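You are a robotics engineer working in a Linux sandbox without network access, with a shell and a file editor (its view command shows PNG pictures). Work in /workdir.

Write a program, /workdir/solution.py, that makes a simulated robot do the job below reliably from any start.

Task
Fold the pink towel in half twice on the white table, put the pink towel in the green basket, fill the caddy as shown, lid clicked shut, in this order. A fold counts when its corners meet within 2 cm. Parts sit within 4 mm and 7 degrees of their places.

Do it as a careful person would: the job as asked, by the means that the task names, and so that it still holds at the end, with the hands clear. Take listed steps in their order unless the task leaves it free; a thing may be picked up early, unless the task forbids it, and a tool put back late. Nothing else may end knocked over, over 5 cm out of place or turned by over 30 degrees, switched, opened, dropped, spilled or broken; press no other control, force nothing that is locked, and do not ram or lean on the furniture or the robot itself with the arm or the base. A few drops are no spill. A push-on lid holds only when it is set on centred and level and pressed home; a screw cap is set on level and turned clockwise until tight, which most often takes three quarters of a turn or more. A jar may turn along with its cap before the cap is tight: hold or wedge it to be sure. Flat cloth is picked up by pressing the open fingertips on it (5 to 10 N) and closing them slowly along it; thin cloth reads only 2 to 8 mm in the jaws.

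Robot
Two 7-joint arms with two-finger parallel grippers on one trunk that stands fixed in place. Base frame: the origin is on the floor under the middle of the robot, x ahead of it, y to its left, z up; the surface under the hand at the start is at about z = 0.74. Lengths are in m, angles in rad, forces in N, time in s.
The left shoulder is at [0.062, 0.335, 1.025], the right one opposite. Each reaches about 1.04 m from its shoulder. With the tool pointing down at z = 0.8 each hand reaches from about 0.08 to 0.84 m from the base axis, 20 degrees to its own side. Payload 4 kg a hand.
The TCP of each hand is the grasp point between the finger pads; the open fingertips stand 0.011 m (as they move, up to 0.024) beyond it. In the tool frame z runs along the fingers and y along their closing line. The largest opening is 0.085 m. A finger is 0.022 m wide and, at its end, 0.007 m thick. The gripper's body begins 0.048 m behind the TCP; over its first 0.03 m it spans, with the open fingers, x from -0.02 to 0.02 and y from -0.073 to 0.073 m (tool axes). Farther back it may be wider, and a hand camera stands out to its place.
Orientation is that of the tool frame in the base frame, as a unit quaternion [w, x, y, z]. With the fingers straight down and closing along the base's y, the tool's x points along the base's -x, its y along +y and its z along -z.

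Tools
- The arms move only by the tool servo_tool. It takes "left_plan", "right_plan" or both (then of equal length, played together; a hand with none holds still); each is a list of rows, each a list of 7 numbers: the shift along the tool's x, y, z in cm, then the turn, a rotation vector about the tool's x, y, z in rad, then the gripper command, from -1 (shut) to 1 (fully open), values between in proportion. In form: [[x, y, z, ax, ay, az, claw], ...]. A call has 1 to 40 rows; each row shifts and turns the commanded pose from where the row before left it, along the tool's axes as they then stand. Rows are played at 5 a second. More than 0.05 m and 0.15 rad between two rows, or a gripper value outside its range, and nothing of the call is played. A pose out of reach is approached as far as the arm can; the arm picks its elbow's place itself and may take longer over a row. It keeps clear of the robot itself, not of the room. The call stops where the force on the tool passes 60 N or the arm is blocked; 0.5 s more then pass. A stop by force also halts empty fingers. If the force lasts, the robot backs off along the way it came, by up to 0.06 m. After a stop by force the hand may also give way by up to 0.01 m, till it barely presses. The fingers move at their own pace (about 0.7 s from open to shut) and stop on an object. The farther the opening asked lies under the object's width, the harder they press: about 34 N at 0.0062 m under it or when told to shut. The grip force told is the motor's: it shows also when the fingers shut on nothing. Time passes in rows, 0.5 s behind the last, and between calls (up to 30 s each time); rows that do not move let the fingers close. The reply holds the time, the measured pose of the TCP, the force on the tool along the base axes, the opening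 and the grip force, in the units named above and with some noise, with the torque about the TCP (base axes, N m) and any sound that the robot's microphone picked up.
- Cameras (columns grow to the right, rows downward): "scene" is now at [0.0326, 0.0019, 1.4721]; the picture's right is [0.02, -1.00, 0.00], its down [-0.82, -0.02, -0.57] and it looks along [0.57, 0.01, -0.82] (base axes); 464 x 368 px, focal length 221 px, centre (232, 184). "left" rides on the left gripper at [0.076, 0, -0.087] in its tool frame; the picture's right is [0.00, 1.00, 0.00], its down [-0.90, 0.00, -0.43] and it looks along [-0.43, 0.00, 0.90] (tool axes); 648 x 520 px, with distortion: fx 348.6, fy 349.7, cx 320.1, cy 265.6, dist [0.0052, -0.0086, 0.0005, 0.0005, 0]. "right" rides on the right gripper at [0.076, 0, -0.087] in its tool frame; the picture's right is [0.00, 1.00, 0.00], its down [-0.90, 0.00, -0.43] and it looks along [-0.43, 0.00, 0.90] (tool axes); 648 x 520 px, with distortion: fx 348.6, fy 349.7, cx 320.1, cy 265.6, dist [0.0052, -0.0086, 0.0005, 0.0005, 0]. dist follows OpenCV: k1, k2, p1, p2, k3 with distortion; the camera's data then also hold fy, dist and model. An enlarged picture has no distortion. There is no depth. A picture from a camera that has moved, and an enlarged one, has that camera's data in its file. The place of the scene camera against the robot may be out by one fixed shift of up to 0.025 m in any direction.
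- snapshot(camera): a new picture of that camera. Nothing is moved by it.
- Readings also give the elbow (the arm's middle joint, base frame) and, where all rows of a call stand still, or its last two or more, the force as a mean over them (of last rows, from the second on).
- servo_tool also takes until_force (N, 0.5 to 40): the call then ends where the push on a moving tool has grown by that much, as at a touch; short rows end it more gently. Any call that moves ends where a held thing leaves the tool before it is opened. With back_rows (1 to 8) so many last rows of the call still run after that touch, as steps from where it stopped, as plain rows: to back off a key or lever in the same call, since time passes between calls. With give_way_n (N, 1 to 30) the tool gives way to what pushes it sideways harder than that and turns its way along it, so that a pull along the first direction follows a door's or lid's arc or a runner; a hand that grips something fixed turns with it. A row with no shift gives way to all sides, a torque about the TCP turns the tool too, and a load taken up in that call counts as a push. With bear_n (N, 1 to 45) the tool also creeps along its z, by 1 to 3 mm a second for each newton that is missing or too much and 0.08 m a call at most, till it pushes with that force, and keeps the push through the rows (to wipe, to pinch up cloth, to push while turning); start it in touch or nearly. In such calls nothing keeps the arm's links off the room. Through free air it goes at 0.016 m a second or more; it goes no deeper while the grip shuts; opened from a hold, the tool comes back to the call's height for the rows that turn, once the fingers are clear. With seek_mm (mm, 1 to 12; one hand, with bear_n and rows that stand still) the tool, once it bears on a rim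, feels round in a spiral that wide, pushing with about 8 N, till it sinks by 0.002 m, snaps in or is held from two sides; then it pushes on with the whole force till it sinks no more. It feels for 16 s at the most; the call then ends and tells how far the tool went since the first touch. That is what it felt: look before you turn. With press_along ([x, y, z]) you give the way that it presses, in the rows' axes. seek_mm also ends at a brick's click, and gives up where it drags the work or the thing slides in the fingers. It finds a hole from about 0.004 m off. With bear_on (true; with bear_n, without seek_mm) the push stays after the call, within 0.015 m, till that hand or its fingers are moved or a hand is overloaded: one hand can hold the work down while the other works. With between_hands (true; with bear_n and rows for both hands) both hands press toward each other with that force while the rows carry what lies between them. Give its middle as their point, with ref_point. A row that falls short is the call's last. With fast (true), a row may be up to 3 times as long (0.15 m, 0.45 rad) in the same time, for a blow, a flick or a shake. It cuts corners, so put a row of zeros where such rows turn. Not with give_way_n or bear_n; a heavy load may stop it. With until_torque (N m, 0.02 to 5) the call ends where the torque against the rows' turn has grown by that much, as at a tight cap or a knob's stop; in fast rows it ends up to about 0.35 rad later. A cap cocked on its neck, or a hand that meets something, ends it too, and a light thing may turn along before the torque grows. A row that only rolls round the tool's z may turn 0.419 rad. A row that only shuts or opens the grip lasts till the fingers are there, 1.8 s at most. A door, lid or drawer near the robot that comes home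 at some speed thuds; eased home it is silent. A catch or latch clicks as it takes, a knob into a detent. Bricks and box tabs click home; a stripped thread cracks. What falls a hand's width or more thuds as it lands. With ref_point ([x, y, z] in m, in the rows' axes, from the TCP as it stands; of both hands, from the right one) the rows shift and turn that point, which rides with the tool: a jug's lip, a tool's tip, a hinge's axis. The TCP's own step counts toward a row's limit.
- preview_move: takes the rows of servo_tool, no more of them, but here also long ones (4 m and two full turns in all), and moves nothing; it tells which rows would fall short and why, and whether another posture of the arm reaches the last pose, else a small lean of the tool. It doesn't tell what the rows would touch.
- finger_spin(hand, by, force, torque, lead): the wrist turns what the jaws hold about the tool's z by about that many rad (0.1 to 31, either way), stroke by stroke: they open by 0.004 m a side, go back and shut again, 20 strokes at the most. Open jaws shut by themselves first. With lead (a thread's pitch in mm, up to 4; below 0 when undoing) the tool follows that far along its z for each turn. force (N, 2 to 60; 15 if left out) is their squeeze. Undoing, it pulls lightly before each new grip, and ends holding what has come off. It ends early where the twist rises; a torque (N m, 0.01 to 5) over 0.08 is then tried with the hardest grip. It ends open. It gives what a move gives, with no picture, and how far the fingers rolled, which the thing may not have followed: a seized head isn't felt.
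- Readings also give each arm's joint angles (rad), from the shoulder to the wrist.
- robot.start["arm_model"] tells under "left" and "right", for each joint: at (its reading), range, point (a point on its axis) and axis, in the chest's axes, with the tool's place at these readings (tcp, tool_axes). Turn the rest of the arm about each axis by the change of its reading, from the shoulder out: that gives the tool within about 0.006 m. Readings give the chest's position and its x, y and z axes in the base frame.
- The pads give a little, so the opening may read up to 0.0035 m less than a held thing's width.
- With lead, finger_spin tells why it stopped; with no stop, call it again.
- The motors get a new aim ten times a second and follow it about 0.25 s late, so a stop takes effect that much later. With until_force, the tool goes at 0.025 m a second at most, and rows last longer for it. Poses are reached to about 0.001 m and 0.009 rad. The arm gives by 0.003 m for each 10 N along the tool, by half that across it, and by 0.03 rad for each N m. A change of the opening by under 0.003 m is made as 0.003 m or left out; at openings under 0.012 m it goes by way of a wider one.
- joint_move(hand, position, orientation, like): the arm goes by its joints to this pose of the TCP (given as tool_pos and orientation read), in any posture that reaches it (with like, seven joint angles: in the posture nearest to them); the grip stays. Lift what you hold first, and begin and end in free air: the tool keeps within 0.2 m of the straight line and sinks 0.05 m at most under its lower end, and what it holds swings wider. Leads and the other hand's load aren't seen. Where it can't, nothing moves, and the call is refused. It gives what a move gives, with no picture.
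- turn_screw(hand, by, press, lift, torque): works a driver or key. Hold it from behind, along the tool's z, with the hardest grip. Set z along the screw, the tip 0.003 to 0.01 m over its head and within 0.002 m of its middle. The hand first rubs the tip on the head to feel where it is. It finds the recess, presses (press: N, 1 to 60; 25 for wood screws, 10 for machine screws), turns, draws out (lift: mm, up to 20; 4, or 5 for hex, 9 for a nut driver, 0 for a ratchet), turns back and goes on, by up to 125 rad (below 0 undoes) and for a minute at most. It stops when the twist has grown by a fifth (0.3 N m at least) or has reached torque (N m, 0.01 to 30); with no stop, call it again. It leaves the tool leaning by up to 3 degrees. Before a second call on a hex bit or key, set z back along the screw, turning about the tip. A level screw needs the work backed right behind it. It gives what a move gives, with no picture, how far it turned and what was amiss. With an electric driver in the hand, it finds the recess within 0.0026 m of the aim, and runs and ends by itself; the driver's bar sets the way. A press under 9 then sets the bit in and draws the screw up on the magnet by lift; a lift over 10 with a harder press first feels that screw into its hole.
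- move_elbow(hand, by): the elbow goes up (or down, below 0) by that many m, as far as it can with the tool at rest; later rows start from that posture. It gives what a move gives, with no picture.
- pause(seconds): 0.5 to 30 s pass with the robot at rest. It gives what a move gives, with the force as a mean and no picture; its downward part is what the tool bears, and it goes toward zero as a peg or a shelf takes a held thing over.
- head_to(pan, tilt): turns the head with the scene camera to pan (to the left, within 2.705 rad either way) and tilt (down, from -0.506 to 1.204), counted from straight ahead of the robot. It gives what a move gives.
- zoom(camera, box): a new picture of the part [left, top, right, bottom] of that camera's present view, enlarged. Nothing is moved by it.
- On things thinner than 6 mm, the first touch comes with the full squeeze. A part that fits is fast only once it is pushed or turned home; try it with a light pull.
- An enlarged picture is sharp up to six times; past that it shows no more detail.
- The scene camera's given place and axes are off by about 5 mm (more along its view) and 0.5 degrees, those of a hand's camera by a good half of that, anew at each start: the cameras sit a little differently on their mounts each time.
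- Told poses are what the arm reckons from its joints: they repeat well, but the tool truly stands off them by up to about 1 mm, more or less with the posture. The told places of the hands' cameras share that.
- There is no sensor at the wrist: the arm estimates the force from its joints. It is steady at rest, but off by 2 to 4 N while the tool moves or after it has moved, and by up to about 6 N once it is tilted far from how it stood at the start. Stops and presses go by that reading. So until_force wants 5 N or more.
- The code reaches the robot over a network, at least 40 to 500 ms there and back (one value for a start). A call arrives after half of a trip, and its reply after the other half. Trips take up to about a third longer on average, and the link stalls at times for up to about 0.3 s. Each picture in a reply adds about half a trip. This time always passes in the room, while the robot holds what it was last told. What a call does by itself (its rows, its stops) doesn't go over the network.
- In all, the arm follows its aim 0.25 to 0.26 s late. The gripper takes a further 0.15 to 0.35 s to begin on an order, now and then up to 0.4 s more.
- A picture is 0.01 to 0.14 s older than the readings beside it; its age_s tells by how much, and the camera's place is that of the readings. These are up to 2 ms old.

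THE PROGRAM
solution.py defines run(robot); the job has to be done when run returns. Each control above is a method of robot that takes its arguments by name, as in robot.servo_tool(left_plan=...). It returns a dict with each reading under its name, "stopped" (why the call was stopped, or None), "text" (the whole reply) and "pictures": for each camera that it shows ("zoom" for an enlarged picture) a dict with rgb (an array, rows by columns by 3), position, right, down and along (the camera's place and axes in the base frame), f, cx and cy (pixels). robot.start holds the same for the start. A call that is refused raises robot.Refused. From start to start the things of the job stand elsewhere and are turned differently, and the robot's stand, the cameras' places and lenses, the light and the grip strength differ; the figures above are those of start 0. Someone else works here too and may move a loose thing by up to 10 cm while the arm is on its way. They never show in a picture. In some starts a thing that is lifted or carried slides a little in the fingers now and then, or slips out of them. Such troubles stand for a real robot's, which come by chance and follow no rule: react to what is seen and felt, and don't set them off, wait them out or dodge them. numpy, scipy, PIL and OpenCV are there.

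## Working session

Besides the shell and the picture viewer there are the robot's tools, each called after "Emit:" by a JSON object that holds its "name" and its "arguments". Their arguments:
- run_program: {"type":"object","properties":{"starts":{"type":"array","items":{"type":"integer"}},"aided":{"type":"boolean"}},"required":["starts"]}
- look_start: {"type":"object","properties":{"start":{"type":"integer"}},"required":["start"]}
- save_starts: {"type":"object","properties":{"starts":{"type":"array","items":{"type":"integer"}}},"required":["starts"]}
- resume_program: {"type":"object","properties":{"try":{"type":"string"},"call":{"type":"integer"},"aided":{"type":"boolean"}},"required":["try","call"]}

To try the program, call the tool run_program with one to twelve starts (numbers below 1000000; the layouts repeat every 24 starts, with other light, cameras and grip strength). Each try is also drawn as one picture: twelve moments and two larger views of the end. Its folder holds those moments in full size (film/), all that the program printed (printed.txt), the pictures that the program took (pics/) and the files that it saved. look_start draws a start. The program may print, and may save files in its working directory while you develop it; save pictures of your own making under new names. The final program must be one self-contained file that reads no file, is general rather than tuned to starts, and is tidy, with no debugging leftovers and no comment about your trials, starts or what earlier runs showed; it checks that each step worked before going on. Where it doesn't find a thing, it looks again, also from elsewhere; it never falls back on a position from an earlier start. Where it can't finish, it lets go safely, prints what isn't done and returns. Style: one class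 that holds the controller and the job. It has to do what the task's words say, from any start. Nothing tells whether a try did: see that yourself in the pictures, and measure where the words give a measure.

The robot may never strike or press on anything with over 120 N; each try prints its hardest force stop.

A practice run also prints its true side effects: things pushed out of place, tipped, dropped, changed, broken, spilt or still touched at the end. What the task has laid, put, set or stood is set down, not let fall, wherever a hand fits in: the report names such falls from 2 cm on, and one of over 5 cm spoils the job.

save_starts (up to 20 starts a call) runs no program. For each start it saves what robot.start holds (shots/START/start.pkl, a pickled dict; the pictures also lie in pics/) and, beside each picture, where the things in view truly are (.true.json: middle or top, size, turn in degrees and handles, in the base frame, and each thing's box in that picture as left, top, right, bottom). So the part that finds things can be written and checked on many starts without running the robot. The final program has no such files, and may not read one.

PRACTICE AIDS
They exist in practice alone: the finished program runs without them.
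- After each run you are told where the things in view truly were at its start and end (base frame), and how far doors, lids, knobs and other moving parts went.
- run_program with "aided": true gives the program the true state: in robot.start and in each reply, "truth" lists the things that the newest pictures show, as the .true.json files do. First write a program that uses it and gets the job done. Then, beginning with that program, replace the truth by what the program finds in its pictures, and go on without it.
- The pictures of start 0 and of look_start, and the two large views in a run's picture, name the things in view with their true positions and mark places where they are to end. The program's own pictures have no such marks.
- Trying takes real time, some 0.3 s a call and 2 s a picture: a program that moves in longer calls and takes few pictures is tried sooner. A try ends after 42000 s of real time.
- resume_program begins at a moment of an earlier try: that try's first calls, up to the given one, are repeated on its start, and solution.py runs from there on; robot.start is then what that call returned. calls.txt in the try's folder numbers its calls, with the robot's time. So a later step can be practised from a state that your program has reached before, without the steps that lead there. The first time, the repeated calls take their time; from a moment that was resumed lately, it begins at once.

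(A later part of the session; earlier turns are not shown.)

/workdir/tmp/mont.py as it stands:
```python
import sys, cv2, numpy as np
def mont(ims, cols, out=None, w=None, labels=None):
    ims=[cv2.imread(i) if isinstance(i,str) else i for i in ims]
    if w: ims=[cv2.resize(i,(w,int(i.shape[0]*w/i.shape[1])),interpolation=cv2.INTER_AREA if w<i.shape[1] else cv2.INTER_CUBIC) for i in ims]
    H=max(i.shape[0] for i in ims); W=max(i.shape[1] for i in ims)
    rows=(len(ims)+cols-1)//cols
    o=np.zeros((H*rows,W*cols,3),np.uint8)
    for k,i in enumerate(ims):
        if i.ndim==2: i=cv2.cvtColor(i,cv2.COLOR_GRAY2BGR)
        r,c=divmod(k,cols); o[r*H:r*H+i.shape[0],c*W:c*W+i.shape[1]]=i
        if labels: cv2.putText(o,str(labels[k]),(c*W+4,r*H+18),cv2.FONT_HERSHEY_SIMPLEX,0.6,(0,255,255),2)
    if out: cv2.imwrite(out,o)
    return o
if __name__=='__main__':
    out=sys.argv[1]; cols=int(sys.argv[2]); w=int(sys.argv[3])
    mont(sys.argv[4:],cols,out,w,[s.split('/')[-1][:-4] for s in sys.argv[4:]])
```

```bash
cd /workdir; for D in runs/008*; do echo $D; grep -E "variant|closed|span|>|laid|kite|flat" $D/log.txt | cut -c1-150 | sed 's/elb.*//'; done; L=""; for D in runs/008*; do for t in pin hang2 laid kite diag diagflat; do L="$L $(ls $D/my/*_$t.png)"; done; done; python3 tmp/mont.py tmp/a.png 6 320 $L
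```

```text
runs/008_start1
[0 0s r0] variant 3
[9 33s r61] closed l [0.45, -0.1139, 0.7675] F [0.0, 2.2, 4.3] gap 0.0008 3.4 
[11 34s r69]   > servo_tool ['stopped in row 3 (left hand): the held thing left the tool; the commanded pose is now the measured one']
[13 37s r73]   > servo_tool ['right hand out of reach, approached as far as the arm can: row 7 (row 7: the arm would meet the other arm; short by 0.03
[15 38s r77]   > servo_tool ['right hand out of reach, approached as far as the arm can: row 1 (row 1: the arm would meet the other arm; short by 0.03
[17 40s r80]   > servo_tool ['right hand out of reach, approached as far as the arm can: row 1 (row 1: the arm would meet the other arm; short by 0.03
[18 41s r82]   > servo_tool ['right hand out of reach, approached as far as the arm can: row 1 (row 1: the arm would meet the other arm; short by 0.02
[20 43s r87]   > servo_tool ['right hand out of reach, approached as far as the arm can: row 1 (row 1: the arm would meet the other arm; short by 0.01
[21 45s r90]   > servo_tool ['the left wrist leant on something, up to 17 N']
[22 47s r95]   > servo_tool ['right hand out of reach, approached as far as the arm can: row 7 (row 7: joint 6 at its end (1 is at the shoulder); shor
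[28 59s r113] laid [[0.517, 0.056, 0.743], [0.428, 0.078, 0.743], [0.436, -0.135, 0.743], [0.583, 0.009, 0.801]] open 0.41 top 0.815
[33 68s r125] kite [[0.517, 0.056, 0.743], [0.428, 0.078, 0.743], [0.436, -0.135, 0.743], [0.583, 0.009, 0.801]] open 0.41 top 0.815
[35 73s r135]   > servo_tool ['stops so far: 1, the hardest at 60 N', 'stopped in row 5 (left hand): the force on the tool passed its limit at 60 N (t
[36 75s r150]   > servo_tool ['stops so far: 1, the hardest at 60 N']
[37 96s r398]   > servo_tool ['stops so far: 1, the hardest at 60 N']
[37 96s r398] closed l [0.5098, 0.0417, 0.7721] F [-6.0, 4.5, 16.0] gap 0.0379 10.8 
[37 96s r398] closed r [0.4426, -0.1196, 0.7675] F [1.9, 0.1, 4.1] gap 0.0041 35.9 
[38 97s r412]   > servo_tool ['stops so far: 1, the hardest at 60 N', 'stopped in row 4 (left hand): the held thing left the tool; the commanded pose 
[39 100s r431]   > servo_tool ['stops so far: 1, the hardest at 60 N']
[40 102s r446]   > servo_tool ['stops so far: 1, the hardest at 60 N']
[40 102s r446] span 0.42070143807693355
[42 107s r489]   > servo_tool ['stops so far: 1, the hardest at 60 N']
[43 107s r492] diaglaid [[0.434, -0.026, 0.748], [0.46, -0.214, 0.749], [0.347, -0.129, 0.753], [0.536, -0.202, 0.743]] open 0.38 top 0.787
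[44 109s r506]   > servo_tool ['stops so far: 1, the hardest at 60 N']
[45 111s r518]   > servo_tool ['stops so far: 1, the hardest at 60 N']
[46 114s r523]   > servo_tool ['stops so far: 1, the hardest at 60 N']
[47 114s r524] diagflat [[0.434, -0.026, 0.748], [0.46, -0.214, 0.749], [0.322, -0.112, 0.761], [0.536, -0.202, 0.743]] open 0.39 top 0.787
runs/008_start11
[0 0s r0] variant 2
[9 29s r47] closed l [0.4344, -0.055, 0.7674] F [0.5, 0.6, 7.8] gap 0.0036 27.4 
[28 70s r300] laid [[0.613, -0.039, 0.743], [0.604, -0.11, 0.743], [0.373, 0.095, 0.746], [0.594, 0.13, 0.743]] open 0.48 top 0.783
[33 78s r327] kite [[0.613, -0.039, 0.743], [0.604, -0.11, 0.743], [0.355, 0.092, 0.751], [0.597, 0.132, 0.743]] open 0.5 top 0.781
[37 92s r388] closed l [0.5999, -0.0332, 0.7732] F [-1.9, -1.5, 12.5] gap 0.0089 14.9 
[37 92s r388] closed r [0.3728, 0.084, 0.767] F [3.7, -0.6, 5.9] gap 0.004 27.4 
[39 97s r425]   > servo_tool ['stopped in row 11 (left hand): the held thing left the tool; the commanded pose is now the measured one']
[40 100s r444] span 0.4195243258739593
[43 105s r481] diaglaid [[0.479, 0.004, 0.749], [0.354, -0.216, 0.751], [0.348, -0.096, 0.751], [0.54, -0.132, 0.763]] open 0.31 top 0.794
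[47 112s r506] diagflat [[0.479, 0.004, 0.749], [0.354, -0.216, 0.751], [0.341, -0.081, 0.743], [0.545, -0.143, 0.753]] open 0.32 top 0.79
runs/008_start16
[0 0s r0] variant 1
[9 37s r93] closed l [0.5129, -0.1747, 0.768] F [0.4, -0.1, 6.6] gap 0.0079 5.7 
[20 54s r178]   > servo_tool ['stopped in row 4 (right hand): the held thing left the tool; the commanded pose is now the measured one']
[28 70s r283] laid [[0.771, -0.074, 0.748], [0.662, -0.094, 0.765], [0.417, 0.052, 0.748], [0.643, 0.058, 0.779]] open 0.44 top 0.795
[33 76s r306] kite [[0.771, -0.074, 0.747], [0.662, -0.094, 0.765], [0.406, 0.047, 0.76], [0.643, 0.058, 0.779]] open 0.44 top 0.795
[34 80s r314]   > servo_tool ['left hand out of reach, approached as far as the arm can: row 12 (row 12: joint 4 at its end (1 is at the shoulder); sh
[35 82s r319]   > servo_tool ['left hand out of reach, approached as far as the arm can: row 1 (row 1: joint 4 at its end (1 is at the shoulder); shor
[36 83s r323]   > servo_tool ['left hand out of reach, approached as far as the arm can: row 3 (row 3: joint 4 at its end (1 is at the shoulder); shor
[37 86s r329] closed l [0.6796, -0.0066, 0.9409] F [-0.7, -1.2, -0.1] gap 0.0 31.1 
[37 86s r329] closed r [0.4154, 0.0089, 0.9124] F [-1.2, -1.9, -1.1] gap 0.0 31.2 
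[38 86s r331]   > servo_tool ['left hand out of reach, approached as far as the arm can: row 1 (row 1: joint 4 at its end (1 is at the shoulder); shor
[40 93s r346] span 0.41970072670892533
[43 98s r360] diaglaid [[0.771, -0.074, 0.747], [0.662, -0.094, 0.765], [0.406, 0.047, 0.76], [0.643, 0.058, 0.779]] open 0.44 top 0.795
[47 106s r371] diagflat [[0.771, -0.074, 0.747], [0.662, -0.094, 0.765], [0.406, 0.047, 0.76], [0.643, 0.058, 0.779]] open 0.44 top 0.795
runs/008_start20
[0 0s r0] variant 0
[9 31s r65] closed l [0.4219, -0.1063, 0.7675] F [-1.1, 2.7, 6.8] gap 0.0046 8.8 
[20 49s r143]   > servo_tool ['stopped in row 3 (right hand): the held thing left the tool; the commanded pose is now the measured one']
[22 53s r158]   > servo_tool ['right hand out of reach, approached as far as the arm can: row 7 (row 7: joint 6 at its end (1 is at the shoulder); sho
[28 64s r234] laid [[0.729, 0.05, 0.746], [0.56, 0.035, 0.769], [0.368, 0.096, 0.746], [0.516, -0.036, 0.743]] open 0.41 top 0.808
[33 71s r261] kite [[0.729, 0.05, 0.746], [0.56, 0.035, 0.769], [0.346, 0.099, 0.743], [0.516, -0.037, 0.743]] open 0.43 top 0.809
[34 75s r268]   > servo_tool ['left hand out of reach, approached as far as the arm can: row 13 (row 13: joint 4 at its end (1 is at the shoulder); sh
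[37 86s r370] closed l [0.7121, 0.0514, 0.7678] F [-2.3, 1.5, 6.2] gap 0.0032 10.9 
[37 86s r370] closed r [0.3634, 0.0972, 0.7677] F [-0.4, -0.1, 3.3] gap 0.0038 27.8 
[40 94s r426]   > servo_tool ["stopped in row 8 (right hand): the force on the tool changed by as much as was asked; the commanded pose now lies on th
[40 94s r426] span 0.41240387971016956
[43 99s r468] diaglaid [[0.591, 0.206, 0.763], [0.593, 0.03, 0.786], [0.351, -0.102, 0.752], [0.553, -0.069, 0.747]] open 0.44 top 0.79
[47 104s r495] diagflat [[0.6, 0.222, 0.755], [0.588, 0.032, 0.786], [0.315, -0.066, 0.757], [0.557, -0.064, 0.747]] open 0.53 top 0.794
runs/008_start5
[0 0s r0] variant 4
[9 34s r89] closed l [0.3696, -0.1302, 0.7757] F [-3.5, 2.3, 18.3] gap 0.0036 7.3 
[28 76s r337] laid [[0.473, -0.024, 0.743], [0.521, 0.078, 0.743], [0.275, 0.104, 0.741], [0.363, 0.116, 0.743]] open 0.44 top 0.786
[33 85s r362] kite [[0.472, -0.024, 0.743], [0.52, 0.078, 0.743], [0.277, 0.103, 0.743], [0.362, 0.118, 0.743]] open 0.45 top 0.786
[37 97s r417] closed l [0.4592, -0.0173, 0.7741] F [-6.2, 1.8, 15.6] gap 0.0076 20.1 
[37 97s r417] closed r [0.2945, 0.0944, 0.7703] F [4.3, -1.0, 9.2] gap 0.0076 18.9 
[39 102s r463]   > servo_tool ['stopped in row 10 (right hand): the held thing left the tool; the commanded pose is now the measured one']
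[40 106s r485] span 0.4203024625195527
[43 111s r527] diaglaid [[0.584, 0.223, 0.754], [0.556, 0.23, 0.743], [0.526, 0.135, 0.743], [0.609, 0.047, 0.743]] open 0.32 top 0.793
[47 118s r557] diagflat [[0.597, 0.221, 0.748], [0.57, 0.231, 0.743], [0.526, 0.136, 0.743], [0.613, 0.043, 0.743]] open 0.34 top 0.792
runs/008_start9
[0 0s r0] variant 5
[9 34s r73] closed l [0.4718, -0.1388, 0.7676] F [0.1, 0.6, 2.6] gap 0.0088 7.0 
[28 73s r296] laid [[0.808, 0.007, 0.754], [0.677, -0.074, 0.744], [0.417, 0.063, 0.745], [0.633, 0.019, 0.754]] open 0.47 top 0.766
[33 80s r326] kite [[0.808, 0.007, 0.754], [0.677, -0.074, 0.744], [0.4, 0.059, 0.757], [0.633, 0.019, 0.754]] open 0.47 top 0.769
[34 84s r334]   > servo_tool ['left hand out of reach, approached as far as the arm can: row 11 (row 11: joint 4 at its end (1 is at the shoulder); sh
[35 86s r338]   > servo_tool ['left hand out of reach, approached as far as the arm can: row 1 (row 1: joint 4 at its end (1 is at the shoulder); shor
[36 87s r343]   > servo_tool ['left hand out of reach, approached as far as the arm can: row 3 (row 3: joint 4 at its end (1 is at the shoulder); shor
[37 90s r348] closed l [0.709, 0.0567, 0.9382] F [-0.2, 0.9, -0.8] gap 0.0 22.5 
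[37 90s r348] closed r [0.4094, 0.0197, 0.9116] F [2.1, -1.6, 2.0] gap 0.0 22.0 
[38 91s r351]   > servo_tool ['left hand out of reach, approached as far as the arm can: row 1 (row 1: joint 4 at its end (1 is at the shoulder); shor
[40 98s r363]   > servo_tool ["stopped in row 9 (right hand): the force on the tool changed by as much as was asked; the commanded pose now lies on th
[40 98s r363] span 0.41250098181701333
[43 103s r372] diaglaid [[0.808, 0.007, 0.754], [0.677, -0.074, 0.744], [0.4, 0.059, 0.757], [0.633, 0.019, 0.754]] open 0.47 top 0.769
[47 110s r384] diagflat [[0.808, 0.007, 0.754], [0.677, -0.074, 0.744], [0.4, 0.059, 0.757], [0.633, 0.019, 0.754]] open 0.47 top 0.769
```

View /workdir/tmp/a.png

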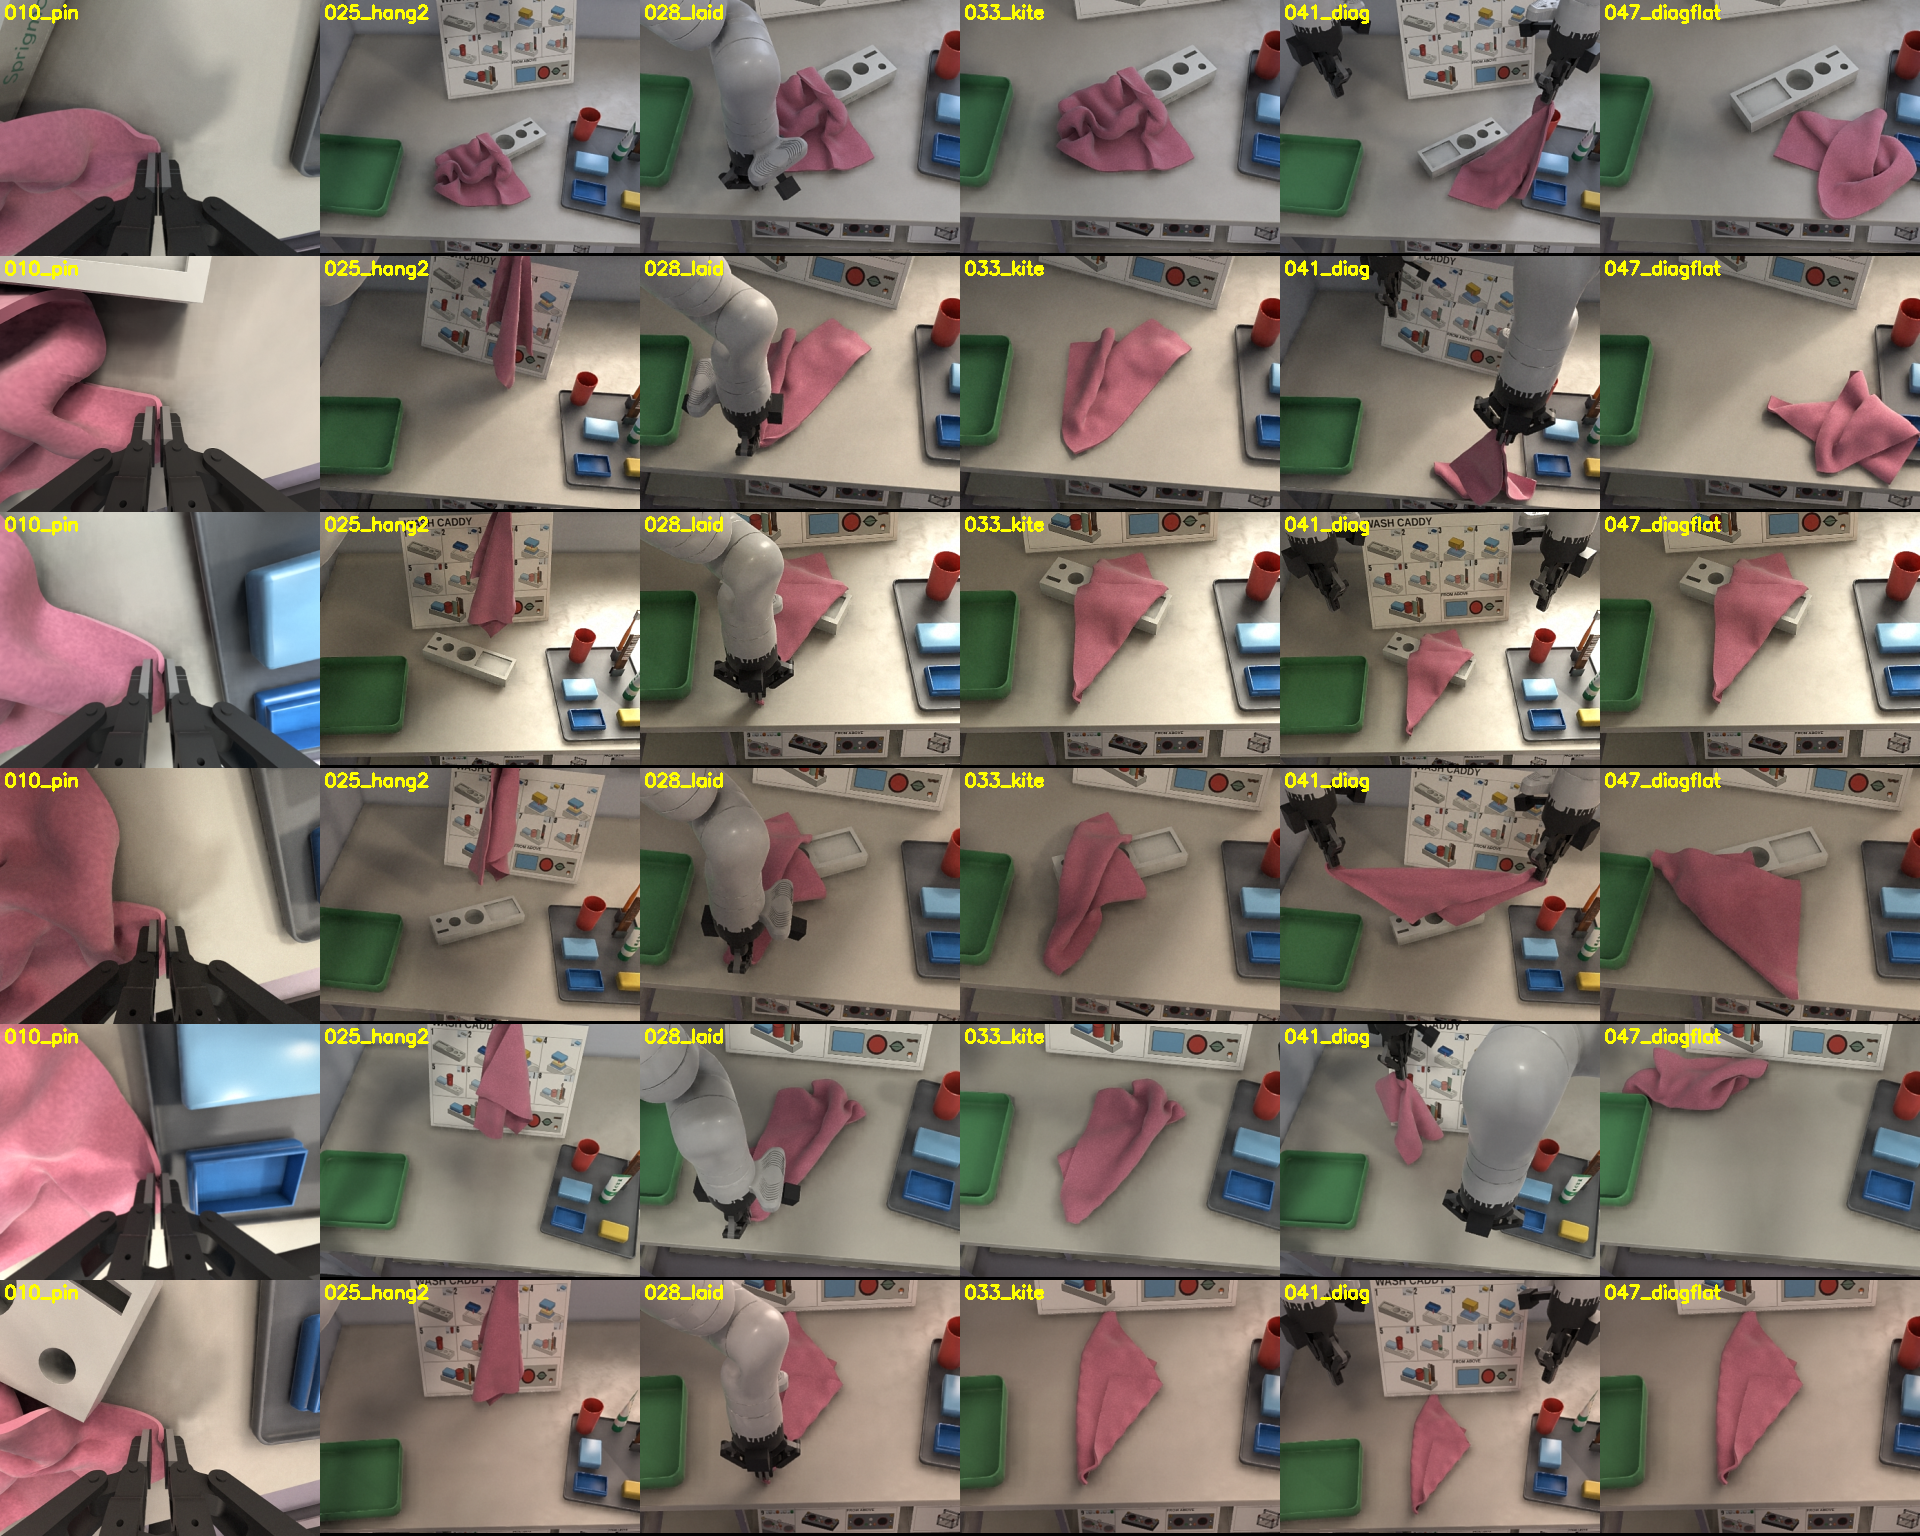

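```bash
cd /workdir && ls src dev runs tmp && cat src/a_head.py src/c_motion.py
```

```text
dev:
build.sh
cl.py
dbg.py
e1.py
e2.py
e3.py
e4.py
e5.py
lib.py
mk.sh

runs:
003_start1
004_start19
005_start0
005_start13
005_start19
005_start21
006_start21
007_start115
007_start139
007_start163
007_start187
007_start19
007_start43
007_start67
007_start91
008_start1
008_start11
008_start16
008_start20
008_start5
008_start9

src:
a_head.py
c_motion.py

tmp:
a.png
b.png
mont.py
truth.py
"""Folds the pink towel twice, puts it into the green basket and fills the wash caddy."""
import math

import cv2
import numpy as np
from scipy import ndimage, optimize
from scipy.spatial.transform import Rotation

HANDS = ("left", "right")
OTHER = {"left": "right", "right": "left"}
SIDE = {"left": 1.0, "right": -1.0}
UP = np.array([0.0, 0.0, 1.0])

# The robot.
FULL_OPENING = 0.085
WRIST_TO_TCP = 0.3095
ARM_REACH = 0.715
CAMERA_PLACE = np.array([0.076, 0.0, -0.087])
CAMERA_LEAN = 0.445
TRAVEL_Z = 1.0


def unit(v):
    v = np.asarray(v, float)
    return v / max(np.linalg.norm(v), 1e-12)


def wrap(angle, period=2 * math.pi):
    return (angle + period / 2) % period - period / 2


def heading(v):
    return math.atan2(v[1], v[0])


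def way(angle):
    return np.array([math.cos(angle), math.sin(angle)])


def across(v):
    return np.array([-v[1], v[0]])


def at(xy, z):
    return np.array([xy[0], xy[1], z], float)


def turn(vector):
    return Rotation.from_rotvec(vector).as_matrix()


def turn_vector(matrix):
    return Rotation.from_matrix(matrix).as_rotvec()


def tool_axes(yaw, lean=(0.0, 0.0)):
    """A downward tool whose camera stands out towards yaw; lean swings the fingers that way (rad)."""
    return turn([lean[1], -lean[0], 0]) @ turn([0, 0, yaw]) @ np.diag([1.0, -1.0, -1.0])


def yaw_and_lean(axes):
    lean = unit(axes[:2, 2]) * math.acos(np.clip(-axes[2, 2], -1, 1))
    return heading((turn([-lean[1], lean[0], 0]) @ axes)[:, 0]), lean


def claw(opening):
    return float(np.clip(2 * opening / FULL_OPENING - 1, -1, 1))


class Job:
    """The controller of both arms and the job that they do."""

    def __init__(self, robot):
        self.robot = robot
        self.state = dict(robot.start)
        self.opening = {hand: FULL_OPENING for hand in HANDS}
        self.shoulder = {hand: np.array([0.06, 0.33 * SIDE[hand], self.state["chest position"][2]])
                         for hand in HANDS}

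    # ------------------------------------------------------------------ motion

    def call(self, name, **arguments):
        reply = getattr(self.robot, name)(**arguments)
        self.state.update(reply)
        return reply

    def pose(self, hand):
        w, x, y, z = self.state[hand + "_orientation"]
        return np.array(self.state[hand + "_tool_pos"]), Rotation.from_quat([x, y, z, w]).as_matrix()

    def gap(self, hand):
        return self.state[hand + "_opening"]

    def wrist_roll(self, hand, place, axes):
        """How far the last joint is from the middle of its range in a pose, with the elbow up."""
        wrist = place - WRIST_TO_TCP * axes[:, 2] - self.shoulder[hand]
        return wrap(yaw_and_lean(axes)[0] - heading(wrist))

    def spare_reach(self, hand, place, axes):
        return ARM_REACH - np.linalg.norm(place - WRIST_TO_TCP * axes[:, 2] - self.shoulder[hand])

    def lean_to_reach(self, hand, place, yaw, lean=(0.0, 0.0)):
        """The tool's axes, leant outward no more than the arm needs to get there."""
        outward = unit((place - self.shoulder[hand])[:2])
        for extra in np.arange(0, 1.0, 0.02):
            axes = tool_axes(yaw, np.add(lean, extra * outward))
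            if self.spare_reach(hand, place, axes) > 0:
                break
        return axes

    def leg(self, hand, start, goal, roll):
        """Poses between two poses, as a function of 0..1, turning the way that the wrist allows."""
        (yaw0, lean0), (yaw1, lean1) = yaw_and_lean(start[1]), yaw_and_lean(goal[1])
        swing = wrap(yaw1 - yaw0)
        end_roll = roll + swing + wrap(self.wrist_roll(hand, *goal) - self.wrist_roll(hand, *start) - swing)
        if abs(end_roll) > math.pi and abs(swing) > 0.5:
            swing -= math.copysign(2 * math.pi, end_roll)
            end_roll = wrap(end_roll)

        def between(s):
            return (start[0] + s * (goal[0] - start[0]),
                    tool_axes(yaw0 + s * swing, lean0 + s * (lean1 - lean0)))

        return between, math.hypot(swing, np.linalg.norm(lean1 - lean0)), end_roll

    def follow(self, paths, step=0.04, rows=1, rest=0, **options):
        """Leads the hands through their waypoints (place, axes, opening); None keeps a value."""
        plans = {hand: [] for hand in paths}
        now = {hand: (*self.pose(hand), self.opening[hand]) for hand in paths}
        roll = {hand: -SIDE[hand] * self.state[hand + "_joint angles"][6] for hand in paths}
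        for waypoints in zip(*paths.values()):
            legs, count = {}, rows
            for hand, waypoint in zip(paths, waypoints):
                goal = [old if new is None else new for old, new in zip(now[hand], waypoint)]
                between, angle, roll[hand] = self.leg(hand, now[hand][:2], goal[:2], roll[hand])
                count = max(count, math.ceil(np.linalg.norm(goal[0] - now[hand][0]) / step),
                            math.ceil(angle / 0.14))
                legs[hand] = between, now[hand][2], goal[2]
                now[hand] = goal
            for hand, (between, first, last) in legs.items():
                for i in range(count):
                    (place, axes), (next_place, next_axes) = between(i / count), between((i + 1) / count)
                    plans[hand].append([*(100 * axes.T @ (next_place - place)), *turn_vector(axes.T @ next_axes),
                                        claw(first + (last - first) * (i + 1) / count)])
        for plan in plans.values():
            plan += [[0.0] * 6 + plan[-1][6:]] * rest
        for first in range(0, len(next(iter(plans.values()))), 40):
            part = {hand: np.array(plan[first:first + 40]).tolist() for hand, plan in plans.items()}
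            reply = self.call("servo_tool", **{hand + "_plan": plan for hand, plan in part.items()}, **options)
            for hand, plan in part.items():
                self.opening[hand] = (plan[-1][6] + 1) / 2 * FULL_OPENING
            if reply["stopped"]:
                break
        return reply["stopped"]

    def move(self, hand, place=None, axes=None, opening=None, **options):
        return self.follow({hand: [(place, axes, opening)]}, **options)

    def shift(self, hand, by, **options):
        return self.move(hand, self.pose(hand)[0] + by, **options)

    def posture(self, hand, place, axes):
        """Joint angles that reach a pose with the elbow up."""
        wrist = place - WRIST_TO_TCP * axes[:, 2] - self.shoulder[hand]
        upper, lower = 0.4208, 0.3143
        span = min(np.linalg.norm(wrist), upper + lower - 0.002)
        bend = math.acos((span ** 2 - upper ** 2 - lower ** 2) / (2 * upper * lower))
        lift = math.acos(wrist[2] / np.linalg.norm(wrist)) - math.asin(lower * math.sin(bend) / span)
        dip = math.pi - lift - bend - float(yaw_and_lean(axes)[1] @ unit(wrist[:2]))
        return [-SIDE[hand] * heading(wrist), lift, 0.0, bend, 0.0, dip,
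                -SIDE[hand] * self.wrist_roll(hand, place, axes)]

    def swing(self, hand, place, axes):
        """Goes by the joints to a pose in free air, and puts the elbow up."""
        x, y, z, w = Rotation.from_matrix(axes).as_quat()
        try:
            self.call("joint_move", hand=hand, position=[float(v) for v in place],
                      orientation=[float(v) for v in (w, x, y, z)],
                      like=[float(v) for v in self.posture(hand, place, axes)])
        except self.robot.Refused:
            self.move(hand, place, axes)
```

```bash
cd /workdir && cat dev/build.sh dev/dbg.py dev/cl.py dev/e5.py tmp/mont.py tmp/truth.py; nproc; free -g
```

```text
#!/bin/bash
cd /workdir; if [ $# -gt 0 ]; then (cat src/[a-y]_*.py dev/dbg.py; echo "TAG='$(date +%s)'"; cat "$@") > solution.py; else cat src/*.py > solution.py; fi; python3 -m py_compile solution.py

import os, time, pickle
class Dev(Job):
    def __init__(s,robot):
        s.t0=time.time(); s.calls=0; s.logf=open('log.txt','w'); super().__init__(robot)
        for h in HANDS:
            if s.state[h+'_opening']<0.083: s.opening[h]=0. if s.state[h+'_gripper_force']>3 else s.state[h+'_opening']
    def log(s,*a):
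        np.set_printoptions(precision=4,suppress=True,linewidth=200)
        print('[%d %.0fs r%.0f]'%(s.calls,s.state['time'],time.time()-s.t0),*a,file=s.logf,flush=True)
    def call(s,name,**k):
        s.calls+=1; r=super().call(name,**k)
        extra=[l for l in r['text'].split('\n') if not l.startswith(('left_','right_','chest','head','time','taken','left joints allow','right joints allow')) and 'cx and cy' not in l]
        if extra: s.log('  >',name,[e[:170] for e in extra])
        return r
    def show(s,tag,*hands):
        r=s.state
        for h in hands or HANDS: s.log(tag,h[0],r[h+'_tool_pos'],'F',r[h+'_force'],'gap',r[h+'_opening'],r[h+'_gripper_force'],'elb',np.round(r[h+'_elbow'],2),'q7',r[h+'_joint angles'][6])
    def T(s,name):
        for t in s.state['truth']:
            if t['name']==name and ('centre' in t or 'table' in name): return t
    def pic(s,tag,cam,box=None):
        p=s.call('snapshot',camera=cam)['pictures'][cam] if box is None else s.call('zoom',camera=cam,box=[float(b) for b in box])['pictures']['zoom']
        os.makedirs('my',exist_ok=True); n='my/%03d_%s'%(s.calls,tag)
        cv2.imwrite(n+'.png',p['rgb'][:,:,::-1]); pickle.dump(({k:v for k,v in p.items() if k!='rgb'},s.state.get('truth'),{h:s.pose(h) for h in HANDS},cam),open(n+'.pkl','wb'))
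        return p
    def szoom(s,tag,P,half=0.25):
        c=s.robot.start['pictures']['scene']; d=np.asarray(P)-c['position']; z=d@c['along']
        u,v=c['cx']+c['f']*(d@c['right'])/z,c['cy']+c['f']*(d@c['down'])/z; w=c['f']*half/z
        return s.pic(tag,'scene',[max(u-w,0),max(v-w*.79,0),min(u+w,464),min(v+w*.79,368)])
def variant():
    import fcntl
    for i in range(100):
        try:
            os.mkdir('/tmp/variant_%s_%d'%(TAG,i)); return i
        except FileExistsError: pass
class C(Dev):
    ZP=0.7645
    def setup(s):
        s.swing('left',np.array([0.38,0.25,1.08]),tool_axes(0)); s.swing('right',np.array([0.4,-0.3,1.08]),tool_axes(0)); s.geo()
    def geo(s):
        s.pic('all','scene')
        s.tr=np.array(s.T('grey toiletries tray')['centre']); s.bk=np.array(s.T('green basket')['centre'])
        s.xe=min((0.23,0.28,0.33,0.38),key=lambda x:abs(x+0.137-s.bk[0])); s.ym=(s.bk[1]-0.13+s.tr[1]+0.14)/2
    def corners(s,tag,z=0.76,half=0.3):
        s.szoom(tag,[s.xe+0.18,s.ym,z],half); t=s.T('pink towel'); C=np.array(t['own_corners']); s.log(tag,C.tolist(),'open',t['lies_open'],'top',t['top_z']); return C
    def caddy(s):
        s.move('right',np.array([0.45,s.ym-0.1,1.02]))
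        for k in range(2):
            s.pic('cad','right'); c=s.T('wash caddy'); cp=np.array(c['centre']); cy=math.radians(c['yaw'])
            az=heading(cp-s.shoulder['right']); y=min((cy,cy+math.pi),key=lambda a:abs(wrap(a-az)))
            R=tool_axes(y,0.3*way(y)*(way(y)@way(az)))
            s.move('right',at(cp,0.88),R)
        s.move('right',at(cp,0.77),step=0.03); s.move('right',opening=0)
        s.follow({'right':[(at(cp,0.85),R,None),(at(cp-[0.15,0.05,0],1.0),R,None),(np.array([0.45,s.tr[1]-0.33,1.0]),R,None),(np.array([0.45,s.tr[1]-0.33,0.79]),R,None),(np.array([0.45,s.tr[1]-0.33,0.77]),R,None)]})
        s.move('right',opening=0.085); s.shift('right',0.27*UP)
    def pinch(s,G,w,z=None,rows=4):
        z=z or s.ZP
        s.follow({h:[(at(p,0.785),R,w)] for h,(p,R) in G.items()})
        s.follow({h:[(at(p,z+0.0005),R,w)] for h,(p,R) in G.items()},step=0.01); s.show('pressed',*G)
        s.follow({h:[(s.pose(h)[0]-0.0005*UP,None,0.)] for h in G},rows=rows,rest=1); s.show('closed',*G)
    def release(s,*H,w=0.04,up=0.08):
        s.follow({h:[(s.pose(h)[0]+0.003*UP,None,w)] for h in H},rest=1); s.show('opened',*H)
        s.follow({h:[(s.pose(h)[0]+up*UP,None,None)] for h in H},step=0.025)
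    def park(s):
        s.follow({h:[(np.array([0.36,np.clip(s.ym+0.27*SIDE[h],-1,0.33),1.05]),tool_axes(0),None)] for h in HANDS})
    def near_yaw(s,h,p,yaw,bias=0):
        az=heading(at(p,0)-s.shoulder[h]); return min((yaw,yaw+math.pi),key=lambda a:abs(wrap(a-az-bias)))
    def stretch(s,maxd):
        a,b=s.pose('left')[0],s.pose('right')[0]; e=unit(a-b); m=(a+b)/2
        s.follow({h:[(m+SIDE[h]*e*maxd/2,None,None)] for h in HANDS},step=0.005,until_force=5); s.show('taut')
        a,b=s.pose('left')[0],s.pose('right')[0]; d=np.linalg.norm(a-b); s.log('span',d); return d
def run(robot):
    s=C(robot); V=variant(); s.log('variant',V); s.setup(); xe,ym=s.xe,s.ym
    K=s.corners('start'); mid=np.array(s.T('pink towel')['centre'])
    d=unit((mid-K[2])[:2]); p=K[2][:2]+0.016*d; yaw=s.near_yaw('left',p,heading(d)+math.pi/2); R=tool_axes(yaw)
    s.move('right',np.array([0.36,-0.42,1.1]))
    s.follow({'left':[(at(p,1.0),R,0.04)]}); s.pinch({'left':(p,R)},0.04); s.pic('pin','left')
    s.follow({'left':[(at(p+0.04*d,0.9),R,None),(at(mid,1.1),R,None),(np.array([0.42,ym+0.2,1.2]),tool_axes(yaw,(0.2,0)),None)]}); s.show('hang','left'); s.corners('hang',0.95,0.35)
    s.caddy(); s.move('right',np.array([0.36,-0.42,1.1]))
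    turnby=[0,1.57,3.14,-1.57][V%4]
    y2=wrap(yaw+(0-heading(d))+turnby); y2=y2 if abs(wrap(y2+0.5))<2.5 else y2+0.7*(1 if wrap(y2+0.5)<0 else -1)
    R=tool_axes(y2); A=np.array([xe+0.36,ym-0.05]); B=np.array([xe+0.04,ym+0.07])
    s.move('left',at(A,1.17),s.lean_to_reach('left',at(A,1.17),y2,(0.3,0)),rest=3); s.corners('hang2',0.95,0.35)
    s.follow({'left':[(at(A,1.12),s.lean_to_reach('left',at(A,1.12),y2,(0.3,0)),None),(at(A+0.85*(B-A),0.82),R,None),(at(B,0.772),R,None)]},step=0.035); s.pic('laidL','left'); s.corners('laid')
    s.release('left'); s.pic('relL','left'); s.park(); K=s.corners('kite')
    mid=np.array(s.T('pink towel')['centre']); G={}
    for h,k in (('left',0),('right',2)):
        d=unit((K[2-k]-K[k])[:2]); p=K[k][:2]+0.016*d; G[h]=(p,tool_axes(s.near_yaw(h,p,heading(d)+math.pi/2,-0.3*SIDE[h])))
    s.follow({h:[(at(p,0.95),R,0.04)] for h,(p,R) in G.items()}); s.pinch(G,0.04)
    m=(G['left'][0]+G['right'][0])/2
    def both(c,half,z,a=math.pi/2,lean=0.):
        o={}
        for h in HANDS:
            p=at(c+SIDE[h]*half*way(a),z); o[h]=(p,s.lean_to_reach(h,p,a-math.pi/2-SIDE[h]*0.8,(lean,0)),None)
        return o
    def run2(L,**k): return s.follow({h:[q[h] for q in L] for h in HANDS},**k)
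    a0=heading(G['left'][0]-G['right'][0]); c=np.array([xe+0.18,ym])
    s.follow({h:[(at(p+0.1*(m-p),0.9),R,None)] for h,(p,R) in G.items()})
    run2([both(c,0.16,1.0,(a0+1.57)/2),both(c,0.17,1.03)]); D=s.stretch(0.42); s.corners('diag',0.95,0.35)
    a=0.9; n=np.array([math.sin(a),-math.cos(a)]); c=np.array([xe+0.18,ym]); hf=D/2-0.012
    run2([both(c+0.12*n,hf,1.0,a),both(c+0.1*n,hf,0.95,a),both(c-0.03*n,hf,0.81,a),both(c-0.05*n,hf,0.776,a)],step=0.03); s.corners('diaglaid')
    s.release('left','right'); s.park(); K=s.corners('diagflat')
import sys, cv2, numpy as np
def mont(ims, cols, out=None, w=None, labels=None):
    ims=[cv2.imread(i) if isinstance(i,str) else i for i in ims]
    if w: ims=[cv2.resize(i,(w,int(i.shape[0]*w/i.shape[1])),interpolation=cv2.INTER_AREA if w<i.shape[1] else cv2.INTER_CUBIC) for i in ims]
    H=max(i.shape[0] for i in ims); W=max(i.shape[1] for i in ims)
    rows=(len(ims)+cols-1)//cols
    o=np.zeros((H*rows,W*cols,3),np.uint8)
    for k,i in enumerate(ims):
        if i.ndim==2: i=cv2.cvtColor(i,cv2.COLOR_GRAY2BGR)
        r,c=divmod(k,cols); o[r*H:r*H+i.shape[0],c*W:c*W+i.shape[1]]=i
        if labels: cv2.putText(o,str(labels[k]),(c*W+4,r*H+18),cv2.FONT_HERSHEY_SIMPLEX,0.6,(0,255,255),2)
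    if out: cv2.imwrite(out,o)
    return o
if __name__=='__main__':
    out=sys.argv[1]; cols=int(sys.argv[2]); w=int(sys.argv[3])
    mont(sys.argv[4:],cols,out,w,[s.split('/')[-1][:-4] for s in sys.argv[4:]])
import json
def truth(i):
    d={}
    for c in ['scene','left','right']:
        for t in json.load(open(f'/workdir/shots/{i}/pics/000_{c}.true.json'))['things']:
            if 'centre' in t or 'table' in t['name']: d[t['name']]=t
    return d
2
               total        used        free      shared  buff/cache   available
Mem:               3           0           3           0           0           3
Swap:              0           0           0
```

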